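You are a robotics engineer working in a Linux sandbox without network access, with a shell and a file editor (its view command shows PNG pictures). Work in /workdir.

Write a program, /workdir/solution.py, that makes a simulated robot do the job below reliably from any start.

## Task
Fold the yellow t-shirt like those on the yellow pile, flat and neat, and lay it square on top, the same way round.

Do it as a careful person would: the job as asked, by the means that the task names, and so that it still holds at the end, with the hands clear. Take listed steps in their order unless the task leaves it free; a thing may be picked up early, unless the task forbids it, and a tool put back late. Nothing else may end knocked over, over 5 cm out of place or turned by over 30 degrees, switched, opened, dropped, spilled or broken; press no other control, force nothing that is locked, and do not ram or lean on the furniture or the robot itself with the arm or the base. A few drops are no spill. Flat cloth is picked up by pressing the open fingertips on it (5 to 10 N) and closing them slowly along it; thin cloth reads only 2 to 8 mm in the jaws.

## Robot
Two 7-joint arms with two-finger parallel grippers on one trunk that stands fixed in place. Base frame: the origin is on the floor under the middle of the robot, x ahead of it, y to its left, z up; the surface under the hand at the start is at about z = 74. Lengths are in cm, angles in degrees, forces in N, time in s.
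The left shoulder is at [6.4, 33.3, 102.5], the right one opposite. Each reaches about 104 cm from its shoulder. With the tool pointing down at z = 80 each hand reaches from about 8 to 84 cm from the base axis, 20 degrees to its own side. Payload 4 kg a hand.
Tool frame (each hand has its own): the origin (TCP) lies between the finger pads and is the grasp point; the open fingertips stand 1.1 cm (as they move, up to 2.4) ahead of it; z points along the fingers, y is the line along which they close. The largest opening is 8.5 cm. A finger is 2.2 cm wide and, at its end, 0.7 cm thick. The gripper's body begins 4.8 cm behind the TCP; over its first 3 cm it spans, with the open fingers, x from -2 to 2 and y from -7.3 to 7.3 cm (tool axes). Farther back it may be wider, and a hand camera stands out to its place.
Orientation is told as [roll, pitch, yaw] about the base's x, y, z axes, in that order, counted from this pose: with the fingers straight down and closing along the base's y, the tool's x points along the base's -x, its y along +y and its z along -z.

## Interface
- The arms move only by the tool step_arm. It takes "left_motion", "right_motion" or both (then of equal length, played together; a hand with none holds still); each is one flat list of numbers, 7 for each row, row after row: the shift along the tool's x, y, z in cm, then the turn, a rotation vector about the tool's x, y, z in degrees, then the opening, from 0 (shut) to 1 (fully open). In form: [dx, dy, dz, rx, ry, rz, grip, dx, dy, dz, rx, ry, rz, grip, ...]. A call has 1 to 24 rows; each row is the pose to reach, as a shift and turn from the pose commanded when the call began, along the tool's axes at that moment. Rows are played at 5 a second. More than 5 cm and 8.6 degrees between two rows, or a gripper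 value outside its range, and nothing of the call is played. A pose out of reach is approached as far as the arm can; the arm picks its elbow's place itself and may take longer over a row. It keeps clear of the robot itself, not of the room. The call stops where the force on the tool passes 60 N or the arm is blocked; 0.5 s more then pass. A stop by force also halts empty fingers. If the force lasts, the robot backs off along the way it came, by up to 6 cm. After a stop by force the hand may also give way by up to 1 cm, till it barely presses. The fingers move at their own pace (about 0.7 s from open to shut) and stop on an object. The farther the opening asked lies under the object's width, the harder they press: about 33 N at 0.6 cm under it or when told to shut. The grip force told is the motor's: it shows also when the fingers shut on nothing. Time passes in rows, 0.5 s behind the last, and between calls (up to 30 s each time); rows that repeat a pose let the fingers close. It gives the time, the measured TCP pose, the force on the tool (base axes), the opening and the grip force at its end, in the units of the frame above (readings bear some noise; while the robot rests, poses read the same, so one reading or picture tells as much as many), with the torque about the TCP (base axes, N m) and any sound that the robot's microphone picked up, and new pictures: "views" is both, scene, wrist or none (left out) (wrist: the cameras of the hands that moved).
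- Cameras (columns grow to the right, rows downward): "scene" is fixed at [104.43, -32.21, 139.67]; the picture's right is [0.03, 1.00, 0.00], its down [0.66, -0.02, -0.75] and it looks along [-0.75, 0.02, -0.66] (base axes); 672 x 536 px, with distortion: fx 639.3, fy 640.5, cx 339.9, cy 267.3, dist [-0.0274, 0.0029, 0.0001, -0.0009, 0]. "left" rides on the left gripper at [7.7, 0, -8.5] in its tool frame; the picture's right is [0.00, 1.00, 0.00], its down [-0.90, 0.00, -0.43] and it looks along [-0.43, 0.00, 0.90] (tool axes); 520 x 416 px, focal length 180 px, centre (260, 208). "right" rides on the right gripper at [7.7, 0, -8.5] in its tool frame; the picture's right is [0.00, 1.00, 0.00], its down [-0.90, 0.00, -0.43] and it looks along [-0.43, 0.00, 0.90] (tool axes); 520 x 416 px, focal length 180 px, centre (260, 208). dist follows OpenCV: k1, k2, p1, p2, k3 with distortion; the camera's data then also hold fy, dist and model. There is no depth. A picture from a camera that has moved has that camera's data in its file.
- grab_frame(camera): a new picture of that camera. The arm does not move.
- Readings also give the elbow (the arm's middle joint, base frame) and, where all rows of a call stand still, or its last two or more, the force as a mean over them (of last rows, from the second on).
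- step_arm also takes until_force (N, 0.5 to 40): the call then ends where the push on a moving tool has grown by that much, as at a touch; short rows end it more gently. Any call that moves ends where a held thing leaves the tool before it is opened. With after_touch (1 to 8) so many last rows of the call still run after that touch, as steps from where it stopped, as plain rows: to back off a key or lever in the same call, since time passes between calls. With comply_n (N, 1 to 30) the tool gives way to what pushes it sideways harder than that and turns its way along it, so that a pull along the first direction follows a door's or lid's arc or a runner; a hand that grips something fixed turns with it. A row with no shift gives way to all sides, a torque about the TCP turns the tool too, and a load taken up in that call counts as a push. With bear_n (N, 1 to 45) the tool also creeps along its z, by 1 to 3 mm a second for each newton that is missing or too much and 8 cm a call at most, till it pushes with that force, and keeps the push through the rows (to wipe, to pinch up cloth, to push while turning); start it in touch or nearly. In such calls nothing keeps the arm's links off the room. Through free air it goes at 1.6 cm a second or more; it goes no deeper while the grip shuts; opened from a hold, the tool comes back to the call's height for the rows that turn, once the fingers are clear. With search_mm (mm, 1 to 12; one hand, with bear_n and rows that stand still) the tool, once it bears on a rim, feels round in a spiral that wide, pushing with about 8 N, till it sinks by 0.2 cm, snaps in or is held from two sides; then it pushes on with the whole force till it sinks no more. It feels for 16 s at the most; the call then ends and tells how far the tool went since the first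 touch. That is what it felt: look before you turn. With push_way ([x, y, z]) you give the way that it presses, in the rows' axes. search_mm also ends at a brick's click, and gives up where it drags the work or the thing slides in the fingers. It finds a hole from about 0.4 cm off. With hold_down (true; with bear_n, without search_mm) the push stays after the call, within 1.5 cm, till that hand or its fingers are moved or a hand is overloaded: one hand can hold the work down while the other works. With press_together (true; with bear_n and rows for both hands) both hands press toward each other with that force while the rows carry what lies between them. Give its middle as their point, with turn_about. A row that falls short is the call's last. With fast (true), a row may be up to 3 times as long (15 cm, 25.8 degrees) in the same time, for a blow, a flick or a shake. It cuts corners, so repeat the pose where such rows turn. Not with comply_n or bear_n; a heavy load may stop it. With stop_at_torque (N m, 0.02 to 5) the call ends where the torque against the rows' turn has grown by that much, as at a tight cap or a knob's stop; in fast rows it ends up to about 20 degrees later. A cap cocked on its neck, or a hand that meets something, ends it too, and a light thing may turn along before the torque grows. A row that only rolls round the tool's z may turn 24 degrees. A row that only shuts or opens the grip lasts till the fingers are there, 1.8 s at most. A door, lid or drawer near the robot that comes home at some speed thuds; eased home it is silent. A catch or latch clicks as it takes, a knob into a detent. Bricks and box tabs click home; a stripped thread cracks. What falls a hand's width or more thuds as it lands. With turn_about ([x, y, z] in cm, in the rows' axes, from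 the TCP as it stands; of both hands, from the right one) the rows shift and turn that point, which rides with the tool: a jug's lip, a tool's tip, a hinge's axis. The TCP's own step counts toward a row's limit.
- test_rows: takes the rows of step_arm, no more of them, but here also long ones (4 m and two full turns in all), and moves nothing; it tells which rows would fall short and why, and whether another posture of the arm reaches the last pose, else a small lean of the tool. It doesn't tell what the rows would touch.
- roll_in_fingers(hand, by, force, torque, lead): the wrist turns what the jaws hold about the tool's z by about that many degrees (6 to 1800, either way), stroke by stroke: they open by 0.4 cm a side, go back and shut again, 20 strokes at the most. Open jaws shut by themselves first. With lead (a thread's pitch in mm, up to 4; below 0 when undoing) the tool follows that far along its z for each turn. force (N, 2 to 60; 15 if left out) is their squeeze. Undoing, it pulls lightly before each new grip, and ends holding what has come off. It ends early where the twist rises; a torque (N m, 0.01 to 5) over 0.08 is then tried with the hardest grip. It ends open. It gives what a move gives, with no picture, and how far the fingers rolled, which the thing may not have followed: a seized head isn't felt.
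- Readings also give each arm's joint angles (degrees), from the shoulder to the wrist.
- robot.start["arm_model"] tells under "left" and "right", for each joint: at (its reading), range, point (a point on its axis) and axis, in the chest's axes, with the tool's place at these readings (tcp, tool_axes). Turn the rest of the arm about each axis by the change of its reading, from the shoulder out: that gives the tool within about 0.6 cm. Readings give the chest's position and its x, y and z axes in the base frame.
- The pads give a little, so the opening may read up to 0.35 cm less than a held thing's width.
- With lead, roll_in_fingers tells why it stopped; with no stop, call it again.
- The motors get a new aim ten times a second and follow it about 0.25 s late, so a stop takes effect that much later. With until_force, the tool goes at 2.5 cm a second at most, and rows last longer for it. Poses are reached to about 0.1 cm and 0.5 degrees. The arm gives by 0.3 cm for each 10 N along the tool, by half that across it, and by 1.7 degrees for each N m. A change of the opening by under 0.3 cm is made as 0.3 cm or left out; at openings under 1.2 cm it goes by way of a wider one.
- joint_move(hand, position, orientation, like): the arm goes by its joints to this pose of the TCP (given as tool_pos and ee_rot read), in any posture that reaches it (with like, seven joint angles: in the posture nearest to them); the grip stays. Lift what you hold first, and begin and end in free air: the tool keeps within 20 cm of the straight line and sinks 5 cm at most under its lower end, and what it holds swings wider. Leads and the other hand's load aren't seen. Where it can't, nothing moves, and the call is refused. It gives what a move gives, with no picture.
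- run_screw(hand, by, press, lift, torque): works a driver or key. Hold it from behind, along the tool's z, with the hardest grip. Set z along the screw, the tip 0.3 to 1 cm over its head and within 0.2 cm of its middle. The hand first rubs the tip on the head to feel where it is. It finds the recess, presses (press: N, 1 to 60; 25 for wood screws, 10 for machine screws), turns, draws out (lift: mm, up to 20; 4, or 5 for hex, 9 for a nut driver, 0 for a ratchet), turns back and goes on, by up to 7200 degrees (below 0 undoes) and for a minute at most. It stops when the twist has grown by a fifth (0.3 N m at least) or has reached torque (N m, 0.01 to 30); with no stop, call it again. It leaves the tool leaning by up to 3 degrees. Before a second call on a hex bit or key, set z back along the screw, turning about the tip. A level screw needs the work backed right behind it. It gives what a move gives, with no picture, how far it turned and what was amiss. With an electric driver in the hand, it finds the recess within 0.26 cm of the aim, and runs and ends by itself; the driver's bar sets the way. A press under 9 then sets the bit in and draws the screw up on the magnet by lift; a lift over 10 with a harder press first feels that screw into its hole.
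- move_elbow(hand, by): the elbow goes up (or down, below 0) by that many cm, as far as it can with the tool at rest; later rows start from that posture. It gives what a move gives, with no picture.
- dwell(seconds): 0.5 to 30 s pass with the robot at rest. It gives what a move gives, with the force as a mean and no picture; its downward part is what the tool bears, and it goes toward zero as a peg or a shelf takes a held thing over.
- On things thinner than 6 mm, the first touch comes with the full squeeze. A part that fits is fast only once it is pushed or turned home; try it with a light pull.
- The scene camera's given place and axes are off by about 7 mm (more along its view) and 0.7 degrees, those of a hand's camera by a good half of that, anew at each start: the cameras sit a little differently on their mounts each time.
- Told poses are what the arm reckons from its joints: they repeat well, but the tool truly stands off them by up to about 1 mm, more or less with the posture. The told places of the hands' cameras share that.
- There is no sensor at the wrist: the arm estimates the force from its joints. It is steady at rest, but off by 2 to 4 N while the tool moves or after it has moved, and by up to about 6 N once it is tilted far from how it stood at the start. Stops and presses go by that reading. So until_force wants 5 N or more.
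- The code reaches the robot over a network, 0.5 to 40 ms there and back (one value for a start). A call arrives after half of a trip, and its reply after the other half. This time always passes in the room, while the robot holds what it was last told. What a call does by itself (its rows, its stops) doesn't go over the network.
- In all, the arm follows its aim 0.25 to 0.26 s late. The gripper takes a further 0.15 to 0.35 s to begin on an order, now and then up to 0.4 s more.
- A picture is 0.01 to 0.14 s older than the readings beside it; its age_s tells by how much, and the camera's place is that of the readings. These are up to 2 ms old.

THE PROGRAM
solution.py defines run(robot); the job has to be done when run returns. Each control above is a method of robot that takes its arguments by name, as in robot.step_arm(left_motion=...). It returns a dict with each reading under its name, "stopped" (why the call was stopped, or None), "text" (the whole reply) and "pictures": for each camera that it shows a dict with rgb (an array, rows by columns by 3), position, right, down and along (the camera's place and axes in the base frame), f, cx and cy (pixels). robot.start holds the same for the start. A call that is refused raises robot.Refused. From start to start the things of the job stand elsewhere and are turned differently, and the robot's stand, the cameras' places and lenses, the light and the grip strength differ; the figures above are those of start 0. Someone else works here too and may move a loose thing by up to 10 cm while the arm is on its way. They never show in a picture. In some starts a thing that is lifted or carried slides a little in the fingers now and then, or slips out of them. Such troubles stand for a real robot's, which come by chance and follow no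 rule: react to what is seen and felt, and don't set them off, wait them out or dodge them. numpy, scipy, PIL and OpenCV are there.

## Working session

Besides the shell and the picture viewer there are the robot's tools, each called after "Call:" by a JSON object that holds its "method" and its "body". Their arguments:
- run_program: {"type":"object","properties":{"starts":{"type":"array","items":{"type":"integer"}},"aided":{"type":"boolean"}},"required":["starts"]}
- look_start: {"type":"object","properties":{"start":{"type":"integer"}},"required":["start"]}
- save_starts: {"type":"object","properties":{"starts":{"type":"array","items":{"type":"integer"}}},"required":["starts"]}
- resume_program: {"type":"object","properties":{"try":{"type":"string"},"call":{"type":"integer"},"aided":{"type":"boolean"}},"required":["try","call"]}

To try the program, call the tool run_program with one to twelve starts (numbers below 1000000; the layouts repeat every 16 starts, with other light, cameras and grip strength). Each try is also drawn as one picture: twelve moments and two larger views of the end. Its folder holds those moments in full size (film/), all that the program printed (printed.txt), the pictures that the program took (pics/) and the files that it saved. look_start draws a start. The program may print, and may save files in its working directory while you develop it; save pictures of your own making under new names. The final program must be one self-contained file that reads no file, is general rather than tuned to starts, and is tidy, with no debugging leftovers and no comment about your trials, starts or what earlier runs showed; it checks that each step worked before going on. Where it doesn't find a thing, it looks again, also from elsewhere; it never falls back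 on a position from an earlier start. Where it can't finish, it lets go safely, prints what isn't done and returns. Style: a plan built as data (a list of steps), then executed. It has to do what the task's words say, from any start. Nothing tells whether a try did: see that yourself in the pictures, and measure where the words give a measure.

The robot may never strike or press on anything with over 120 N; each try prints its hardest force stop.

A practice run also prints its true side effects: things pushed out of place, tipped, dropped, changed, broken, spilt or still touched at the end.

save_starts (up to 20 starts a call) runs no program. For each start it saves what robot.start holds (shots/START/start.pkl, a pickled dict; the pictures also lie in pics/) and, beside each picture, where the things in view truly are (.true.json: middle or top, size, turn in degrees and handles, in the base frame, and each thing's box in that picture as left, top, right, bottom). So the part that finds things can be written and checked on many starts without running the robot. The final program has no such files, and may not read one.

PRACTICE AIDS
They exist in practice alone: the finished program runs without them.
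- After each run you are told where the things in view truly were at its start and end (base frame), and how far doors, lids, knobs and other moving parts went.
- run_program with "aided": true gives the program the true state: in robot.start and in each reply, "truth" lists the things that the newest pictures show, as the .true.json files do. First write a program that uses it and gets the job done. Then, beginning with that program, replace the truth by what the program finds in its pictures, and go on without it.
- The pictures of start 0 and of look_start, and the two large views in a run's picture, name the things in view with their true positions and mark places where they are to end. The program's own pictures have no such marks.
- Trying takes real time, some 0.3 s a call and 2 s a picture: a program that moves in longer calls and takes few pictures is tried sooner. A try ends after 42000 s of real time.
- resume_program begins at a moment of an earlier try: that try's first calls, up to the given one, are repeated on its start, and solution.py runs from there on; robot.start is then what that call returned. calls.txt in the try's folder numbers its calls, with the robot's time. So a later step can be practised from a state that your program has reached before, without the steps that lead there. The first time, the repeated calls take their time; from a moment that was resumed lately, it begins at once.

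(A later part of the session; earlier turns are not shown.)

View /workdir/pics/v.png

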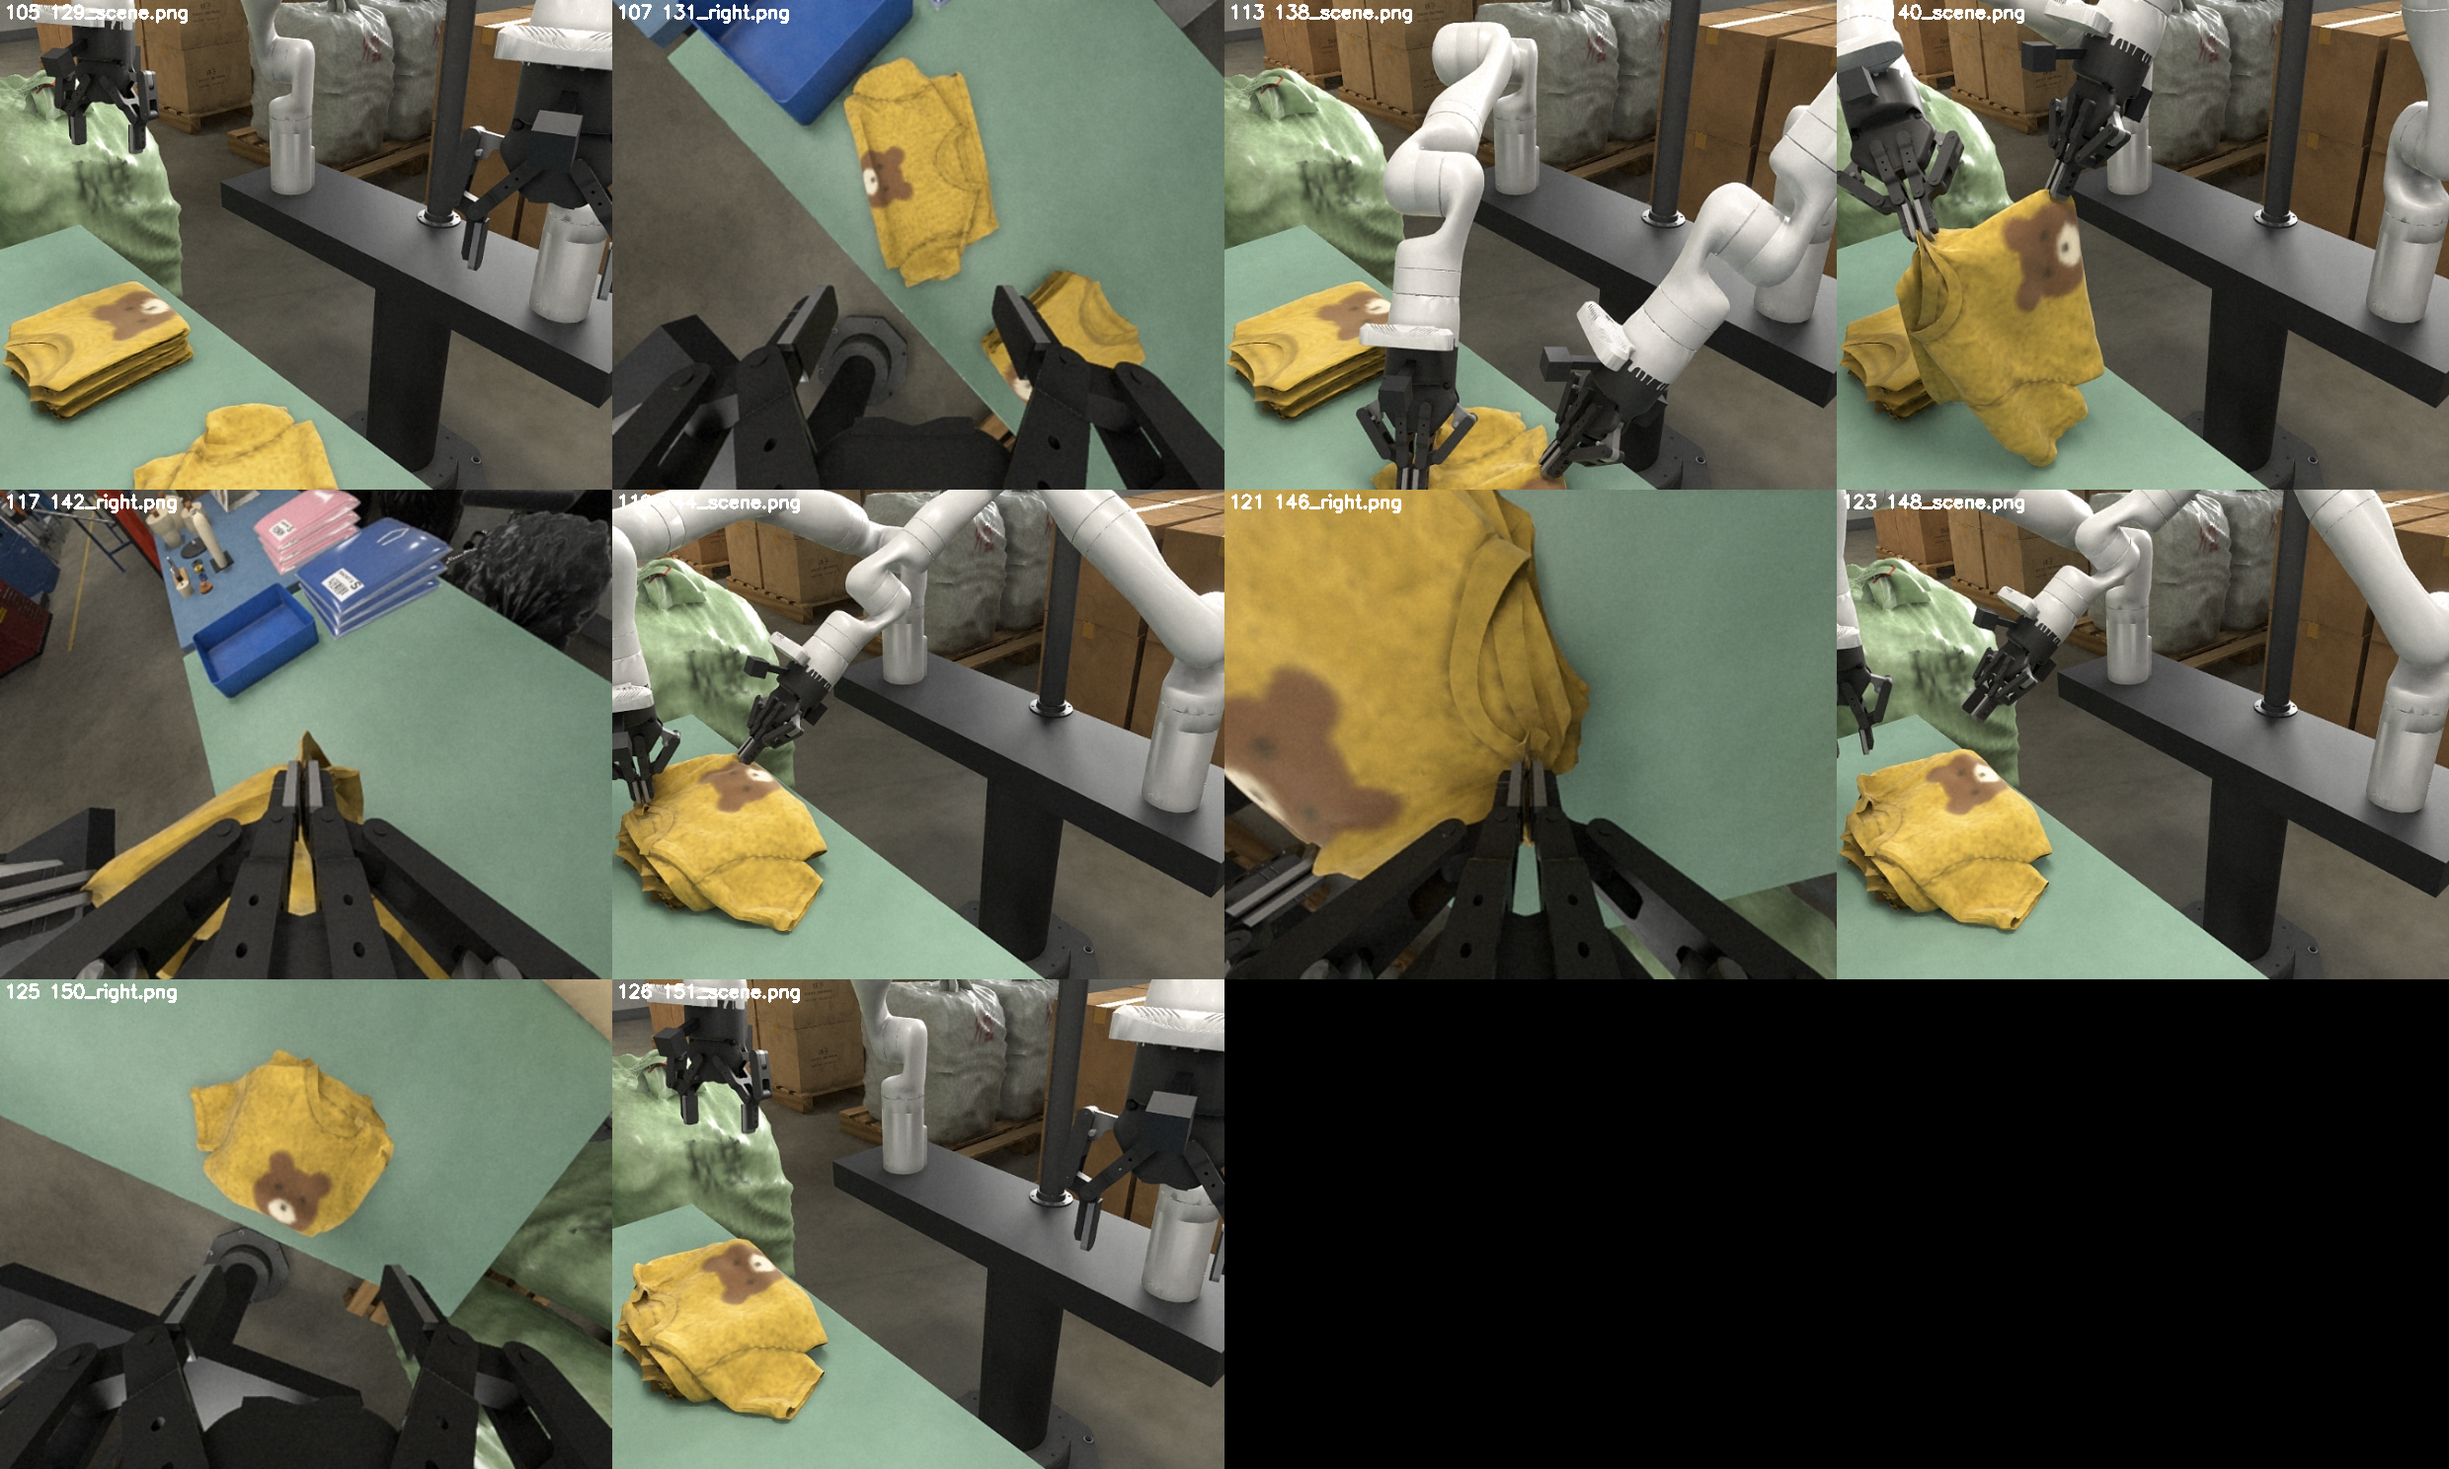

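```bash
cd /workdir; cat dev/world.py; sed -n 1,105p dev/mock.py | cut -c1-220 | head -70
```

```text
"""Crude single-layer cloth for the mock (no self-collision): checks logic and directions only."""
import numpy as np, cv2, json
from scipy.spatial import Delaunay
HALF=[(0,0),(15.7,0),(15.7,29.5),(22,27.4),(26,35.6),(14.2,41.9),(5.3,44.8),(3,43.3),(0,42.8)]
POLY=np.array(HALF+[(-x,y) for x,y in HALF[-2:0:-1]])
class World:
    def __init__(s,m,T,seed=0,flat=None):
        s.T=T; s.rng=np.random.default_rng(seed); tr=m.start['truth']
        s.piles=[t for t in tr if t['name'].startswith('folded')]; s.pile=max(s.piles,key=lambda t:t['centre'][2])
        sh=[t for t in tr if t['name']=='yellow t-shirt'][0]; c=np.array(sh['centre']); s.uL=T.uv(c)[0]-39
        B=np.vstack([np.linspace(a,b,max(1,round(np.linalg.norm(b-a)/2.4)),endpoint=False) for a,b in zip(POLY,np.roll(POLY,-1,0))])
        G=np.array([(x+1.2*(j%2),y) for j,y in enumerate(np.arange(0,46,2.1)) for x in np.arange(-27.6,27,2.4)])
        P32=POLY.astype(np.float32); G=G[[cv2.pointPolygonTest(P32,tuple(map(float,g)),True)>1.2 for g in G]]
        s.X=X=np.vstack([B,G]); F=Delaunay(X).simplices
        s.F=F=F[[cv2.pointPolygonTest(P32,tuple(map(float,X[f].mean(0))),True)>0.2 for f in F]]
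        E=np.unique(np.sort(np.vstack([F[:,[0,1]],F[:,[1,2]],F[:,[0,2]]]),1),axis=0)
        cols=[]; 
        for e in E[s.rng.permutation(len(E))]:
            for used,l in cols:
                if e[0] not in used and e[1] not in used: used|=set(e); l.append(e); break
            else: cols.append((set(e),[e]))
        s.cols=[(np.array(l)[:,0],np.array(l)[:,1],np.linalg.norm(X[np.array(l)[:,0]]-X[np.array(l)[:,1]],axis=1)) for _,l in cols]
        D=np.linalg.norm(X[:,None]-X[None],axis=2); s.D=D
        s.bi,s.bj=np.where(np.triu((D>3.6)&(D<5.2))); s.bl=D[s.bi,s.bj]
        nk=(np.array(sh['neck'])-c)[:2]; nk/=np.linalg.norm(nk); R=np.array([[nk[1],-nk[0]],nk])
        Y=X-[0,22]; r=np.linalg.norm(Y,axis=1)[:,None]; k=.36+.2*np.exp(-np.linalg.norm(X-[5.3,44.8],axis=1)[:,None]/5)
        s.P=np.c_[c[:2]+(Y*k)@R,76+2*np.sin(X[:,0]*.8)*np.cos(X[:,1]*.7)]
        s.V=s.P*0; s.held={}; s.layer=np.zeros(len(X)); s.k=0; s.last={}; s.frozen=True
        if flat is not None: s.P=flat(X); s.frozen=False
        s.key=[int(np.argmin(np.linalg.norm(X-p,axis=1))) for p in ((-15.7,0),(15.7,0),(26,35.6),(-26,35.6),(0,42.8))]
    def ground(s,P):
        uv=s.T.uv(P); g=np.where(uv[:,1]>1.2,74.1,1.0); g=np.where(P[:,2]<71,1.0,g)
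        c=np.array(s.pile['centre']); a=np.radians(s.pile['yaw']); d=P[:,:2]-c[:2]
        on=(np.abs(d@[np.cos(a),np.sin(a)])<9.6)&(np.abs(d@[-np.sin(a),np.cos(a)])<11.6)&(P[:,2]>78)
        return np.where(on,80.3,g)
    def step(s,m):
        tips={}
        for h in('left','right'):
            p,R=m.pose(h); tips[h]=t=p+R[:,2]*2.0
            if m.w[h]<0.6 and h not in s.held:
                d=np.linalg.norm((s.P-t)*[1,1,.4],axis=1); i=np.where(d<min(2.4,d.min()+.9))[0]
                i=np.where(np.linalg.norm(s.X-[6,43.5],axis=1)<1.8)[0] if s.frozen else i; s.held[h]=(i,(s.P[i]-t)*(0 if s.frozen else .5)); s.frozen&=len(i)==0
        if len(s.held)==2 and min(m.w.values())>1.0 and all(len(v[0]) for v in s.held.values()) and tips['left'][2]<78:
            a,b=(s.X[s.held[h][0]].mean(0) for h in('left','right')); ta,tb=tips['left'][:2],tips['right'][:2]
            if abs(a[1]-b[1])<6 and abs(a[0]-b[0])>18 and a[0]<b[0]:
                r=(tb-ta)/np.linalg.norm(tb-ta); u=np.array([-r[1],r[0]]); y0=(a[1]+b[1])/2; Y=s.X[:,1]-y0
                halved=15<y0<29
                if halved: Y=np.abs(s.X[:,1]-22.0)-0.3
                s.P=np.c_[(ta+tb)/2+np.outer(s.X[:,0]-(a[0]+b[0])/2,r)+np.outer(Y,u),74.1+0.2*halved*(s.X[:,1]>22)]; s.V*=0; s.layer[:]=0; s.held={}
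        for h in('left','right'):
            if m.w[h]>1.5: s.held.pop(h,None)
        c=np.array(s.pile['centre']); a=np.radians(s.pile['yaw']); ex=np.array([np.cos(a),np.sin(a)]); ey=np.array([-ex[1],ex[0]]); t=tips['right']; d=t[:2]-c[:2]
        if t[2]<77 and abs(d@ex)<10.55 and abs(d@ey)<12.55 and 'right' in s.last:
            mv=np.r_[(t-s.last['right'])[:2],0]; s.P[s.P[:,2]>80]+=mv
            for q in s.piles: q['centre']=(np.array(q['centre'])+mv).round(2).tolist()
        if s.frozen or (not s.held and np.abs(s.V).max()<2): s.last=tips; return
        n=18; dt=.02; P=s.P
        for k in range(n):
            s.V=s.V*.93; s.V[:,2]-=981*dt*.8; Q=P+s.V*dt; g=s.ground(P); pen=np.maximum(g-Q[:,2],0)
            d=Q[s.bj]-Q[s.bi]; l=np.linalg.norm(d,axis=1)+1e-9; c=d*(np.minimum(l-s.bl,0)/l*.004)[:,None]
            for a in range(3): Q[:,a]+=np.bincount(s.bi,c[:,a],len(Q))-np.bincount(s.bj,c[:,a],len(Q))
            for it in range(4):
                for h,(i,off) in s.held.items():
                    if len(i):
                        t=s.last.get(h,tips[h])+(tips[h]-s.last.get(h,tips[h]))*(k+1)/n; Q[i]=t+off
                        r=Q-t; l=np.linalg.norm(r,axis=1)+1e-9; L=s.D[i].min(0)+1.2; Q-=r*(np.maximum(l-L,0)/l)[:,None]
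                for i,j,L in s.cols:
                    d=Q[j]-Q[i]; l=np.sqrt((d*d).sum(1))+1e-9; c=d*((l-L)/l*.5)[:,None]; Q[i]+=c; Q[j]-=c
            on=Q[:,2]<g; d=(Q-P)[:,:2]; l=np.linalg.norm(d,axis=1)+1e-9
            Q[:,:2]-=d*(on*np.minimum(1,.7*np.maximum(pen,g-Q[:,2])/l))[:,None]; Q[:,2]=np.maximum(Q[:,2],g)
            s.V=(Q-P)/dt; P=Q
        s.P=P; s.k+=1; s.layer[P[:,2]>g+.8]=s.k; s.last=tips
    def taut(s,m):
        i,j=(s.held[h][0] for h in('left','right'))
        return len(i)*len(j)>0 and np.linalg.norm(s.last['left']-s.last['right'])>np.linalg.norm(s.X[i].mean(0)-s.X[j].mean(0))+.5
    def truth(s):
        K=s.P[s.key].round(1).tolist()
        return [{'name':'yellow t-shirt','centre':s.P.mean(0).round(1).tolist(),'own_corners':K[:4],'neck':K[4],'corners':K[:4],'top_z':s.P[:,2].max(),'lies_open':0}]+s.piles
    def width(s,h,w): return 0.46 if h in s.held and len(s.held[h][0]) else w
    def paint(s,im,cam,P,X,F,order):
        d=P-cam['position']; z=d@cam['along']; uv=np.c_[d@cam['right'],d@cam['down']]/np.maximum(z,.1)[:,None]*cam['f']+[cam['cx'],cam['cy']]
        for f in F[order]:
            if z[f].min()<3: continue
            n=np.cross(P[f[1]]-P[f[0]],P[f[2]]-P[f[0]]); e1,e2=X[f[1]]-X[f[0]],X[f[2]]-X[f[0]]
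            front=(n@(cam['position']-P[f[0]]))*(e1[0]*e2[1]-e1[1]*e2[0])>0; c=X[f].mean(0); col=(200,160,50)
            if front and (np.hypot(c[0],c[1]-26)<5 or np.hypot(abs(c[0])-3.6,c[1]-30.8)<1.7): col=(130,88,55)
            if front and np.hypot(c[0],c[1]-23.8)<2.1: col=(220,205,175)
            cv2.fillConvexPoly(im,(uv[f]*16).astype(np.int32),col,cv2.LINE_8,4)
    def render(s,cam):
        x,y=np.meshgrid((np.arange(520)-260)/180.5,(np.arange(416)-208)/180.5)
        d=cam['along']+x[...,None]*cam['right']+y[...,None]*cam['down']; t=(74-cam['position'][2])/np.minimum(d[...,2],-1e-3)
        uv=s.T.uv(cam['position']+t[...,None]*d); im=np.zeros((416,520,3),np.uint8)+np.uint8([80,76,70])
        im[(uv[...,1]>1.2)&(uv[...,1]<78)&(uv[...,0]>s.uL-26)&(uv[...,0]<s.uL+104)]=(120,160,135)
        im[(uv[...,1]>9)&(uv[...,1]<42)&(uv[...,0]>s.uL-24)&(uv[...,0]<s.uL)]=(40,70,160)
        c=np.array(s.pile['centre']); a=np.radians(s.pile['yaw']); ex=np.array([np.cos(a),np.sin(a),0]); ey=np.array([-ex[1],ex[0],0])
        X=s.X.copy(); F=s.F[(np.abs(X[s.F].mean(1)[:,0])<9.9)&(X[s.F].mean(1)[:,1]>21.4)]; X[:,0]=X[:,0].clip(-8.6,8.6); X[:,1]=X[:,1].clip(22.8,43.8)
        for z in (74.5,76,77.5,79,80.2): s.paint(im,cam,np.array([c[0],c[1],z])+X[:,:1]*ex+(X[:,1:]-33.35)*ey,s.X,F,np.arange(len(F)))
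        s.paint(im,cam,s.P+[0,0,.2],s.X,s.F,np.argsort(s.layer[s.F].mean(1)+s.P[s.F,2].mean(1)))
        im[335:]=25; im[240:,:180]=25; im[240:,340:]=25
        return cv2.GaussianBlur(im,(0,0),.6)
    def top(s):
        cam=dict(position=s.T.at(15,25,75),right=s.T.u,down=-s.T.v,along=np.array([0,0,-1.]),f=180.5,cx=260,cy=208)
        return s.render(cam)[130:290,120:400]
"""Kinematic stand-in for the robot: checks row limits, reach and joint ranges."""
import numpy as np, pickle, copy
from scipy.spatial.transform import Rotation as Rot
R0=np.diag([-1.,1,-1])
class Refused(Exception): pass
class Kin:
    def __init__(s,m,chest):
        s.q0=np.radians(m['at']); s.P=np.array(m['point'])+chest; s.A=np.array(m['axis'],float); s.A/=np.linalg.norm(s.A,axis=1)[:,None]
        s.t=np.array(m['tcp'])+chest; s.R=Rot.from_matrix(np.array(m['tool_axes']).T).as_matrix(); s.lim=np.radians(m['range'])
    def fk(s,q):
        R=np.eye(3); t=np.zeros(3); P=[];A=[]
        Q=Rot.from_rotvec(s.A*(q-s.q0)[:,None]).as_matrix()
        for i in range(7):
            P.append(R@s.P[i]+t); A.append(R@s.A[i])
            t=t+R@(s.P[i]-Q[i]@s.P[i]); R=R@Q[i]
        return R@s.t+t,R@s.R,np.array(P),np.array(A)
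    def ik(s,q,p,R,it=30):
        q=q.copy()
        for k in range(it):
            t,Q,P,A=s.fk(q)
            e=np.r_[(p-t)/30,Rot.from_matrix(R@Q.T).as_rotvec()]
            J=np.vstack([np.cross(A,t-P).T/30,A.T])
            Ji=J.T@np.linalg.inv(J@J.T+2e-3*np.eye(6))
            dq=Ji@e
            if k<2: dq+=(np.eye(7)-Ji@J)@(-0.05*q*np.array([0,0,1,0,1,0,0.3]))
            dq*=min(1,0.3/np.abs(dq).max())
            q=np.clip(q+dq,s.lim[:,0],s.lim[:,1])
            if k>2 and np.abs(e).max()<5e-4: break
        t,Q,P,A=s.fk(q)
        return q,np.linalg.norm(p-t),np.degrees(Rot.from_matrix(R@Q.T).magnitude())
class Mock:
    Refused=Refused
    def __init__(s,start,world=None):
        import json
        s.start=pickle.load(open(f'/workdir/shots/{start}/start.pkl','rb'))
        seen={}
        for c in ['scene','left','right']:
            for t in json.load(open(f'/workdir/shots/{start}/pics/000_{c}.true.json'))['things']:
                t.pop('box',None); seen[json.dumps(t)]=t
        s.start['truth']=list(seen.values())
        s.K={h:Kin(s.start['arm_model'][h],np.array(s.start['chest position'])) for h in('left','right')}
        s.q={h:s.K[h].q0.copy() for h in s.K}; s.w={h:8.5 for h in s.K}; s.t=0; s.short=0; s.world=world; s.calls=0; s.mingap=99; s.near={}; s.film=[]
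    def pose(s,h): return s.K[h].fk(s.q[h])[:2]
    def reply(s,stopped=None):
        s.calls+=1
        r={'stopped':stopped,'text':'','clock':round(s.t,1),'pictures':{},'truth':s.world.truth() if s.world else s.start['truth']}
        for h in s.K:
            p,R,P,A=s.K[h].fk(s.q[h])
            r[h+'_tool_pos']=[float(v) for v in p.round(2)]; r[h+'_ee_rot']=[float(v) for v in Rot.from_matrix(R@R0).as_euler('xyz',degrees=True).round(1)]
            r[h+'_force']=r[h+'_mean force']=[0,0,round(s.push(h),1)]; r[h+'_width']=s.world.width(h,s.w[h]) if s.world else max(s.w[h],0.4); r[h+'_joint angles']=[float(v) for v in np.degrees(s.q[h]).round(1)]; r[h+'_el
        return r
    def push(s,h):
        p,R=s.pose(h); sn=0.637-(8.5-s.w[h])/2/5.715; t=p+R[:,2]*(1.1+5.715*(np.sqrt(1-sn*sn)-0.771)); z=t[2]-1.1*abs(R[2,0])-(s.w[h]/2+.7)*abs(R[2,1])
        g=s.world.ground(np.array([[t[0],t[1],99.]]))[0]+.3 if s.world else 74.4
        if s.world and g>80 and (np.linalg.norm(s.world.P[s.world.P[:,2]>80,:2]-t[:2],axis=1)<4).any(): g+=1.2
        box=p-8*R[:,2]-6.2*R[:,0]; cam=p-8.5*R[:,2]+9*R[:,0]
        if g>70 and min(box[2],cam[2])<74.7: print('  MOCK: gripper body at the table',h)
        F=max(0,(g-z)*20)
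        if F>30: print(f'  MOCK: {h} presses {F:.0f} N call {s.calls+1}')
        return F
    def gap(s):
        pts={}
        for h in s.K:
            p,R,P,A=s.K[h].fk(s.q[h]); c=[P[1],P[3],P[5],p-5*R[:,2]]
            pts[h]=np.vstack([np.linspace(c[i],c[i+1],10) for i in range(3)])
        return np.linalg.norm(pts['left'][:,None]-pts['right'][None],axis=2).min()
    def step_arm(s,left_motion=None,right_motion=None,fast=False,until_force=None,views=None,bear_n=None,**kw):
        M={h:np.array(m,float).reshape(-1,7) for h,m in(('left',left_motion),('right',right_motion)) if m is not None}
        n={len(m) for m in M.values()}; assert len(n)==1; n=n.pop(); assert 1<=n<=24
        k=3 if fast else 1; P0={h:s.pose(h) for h in M}
```

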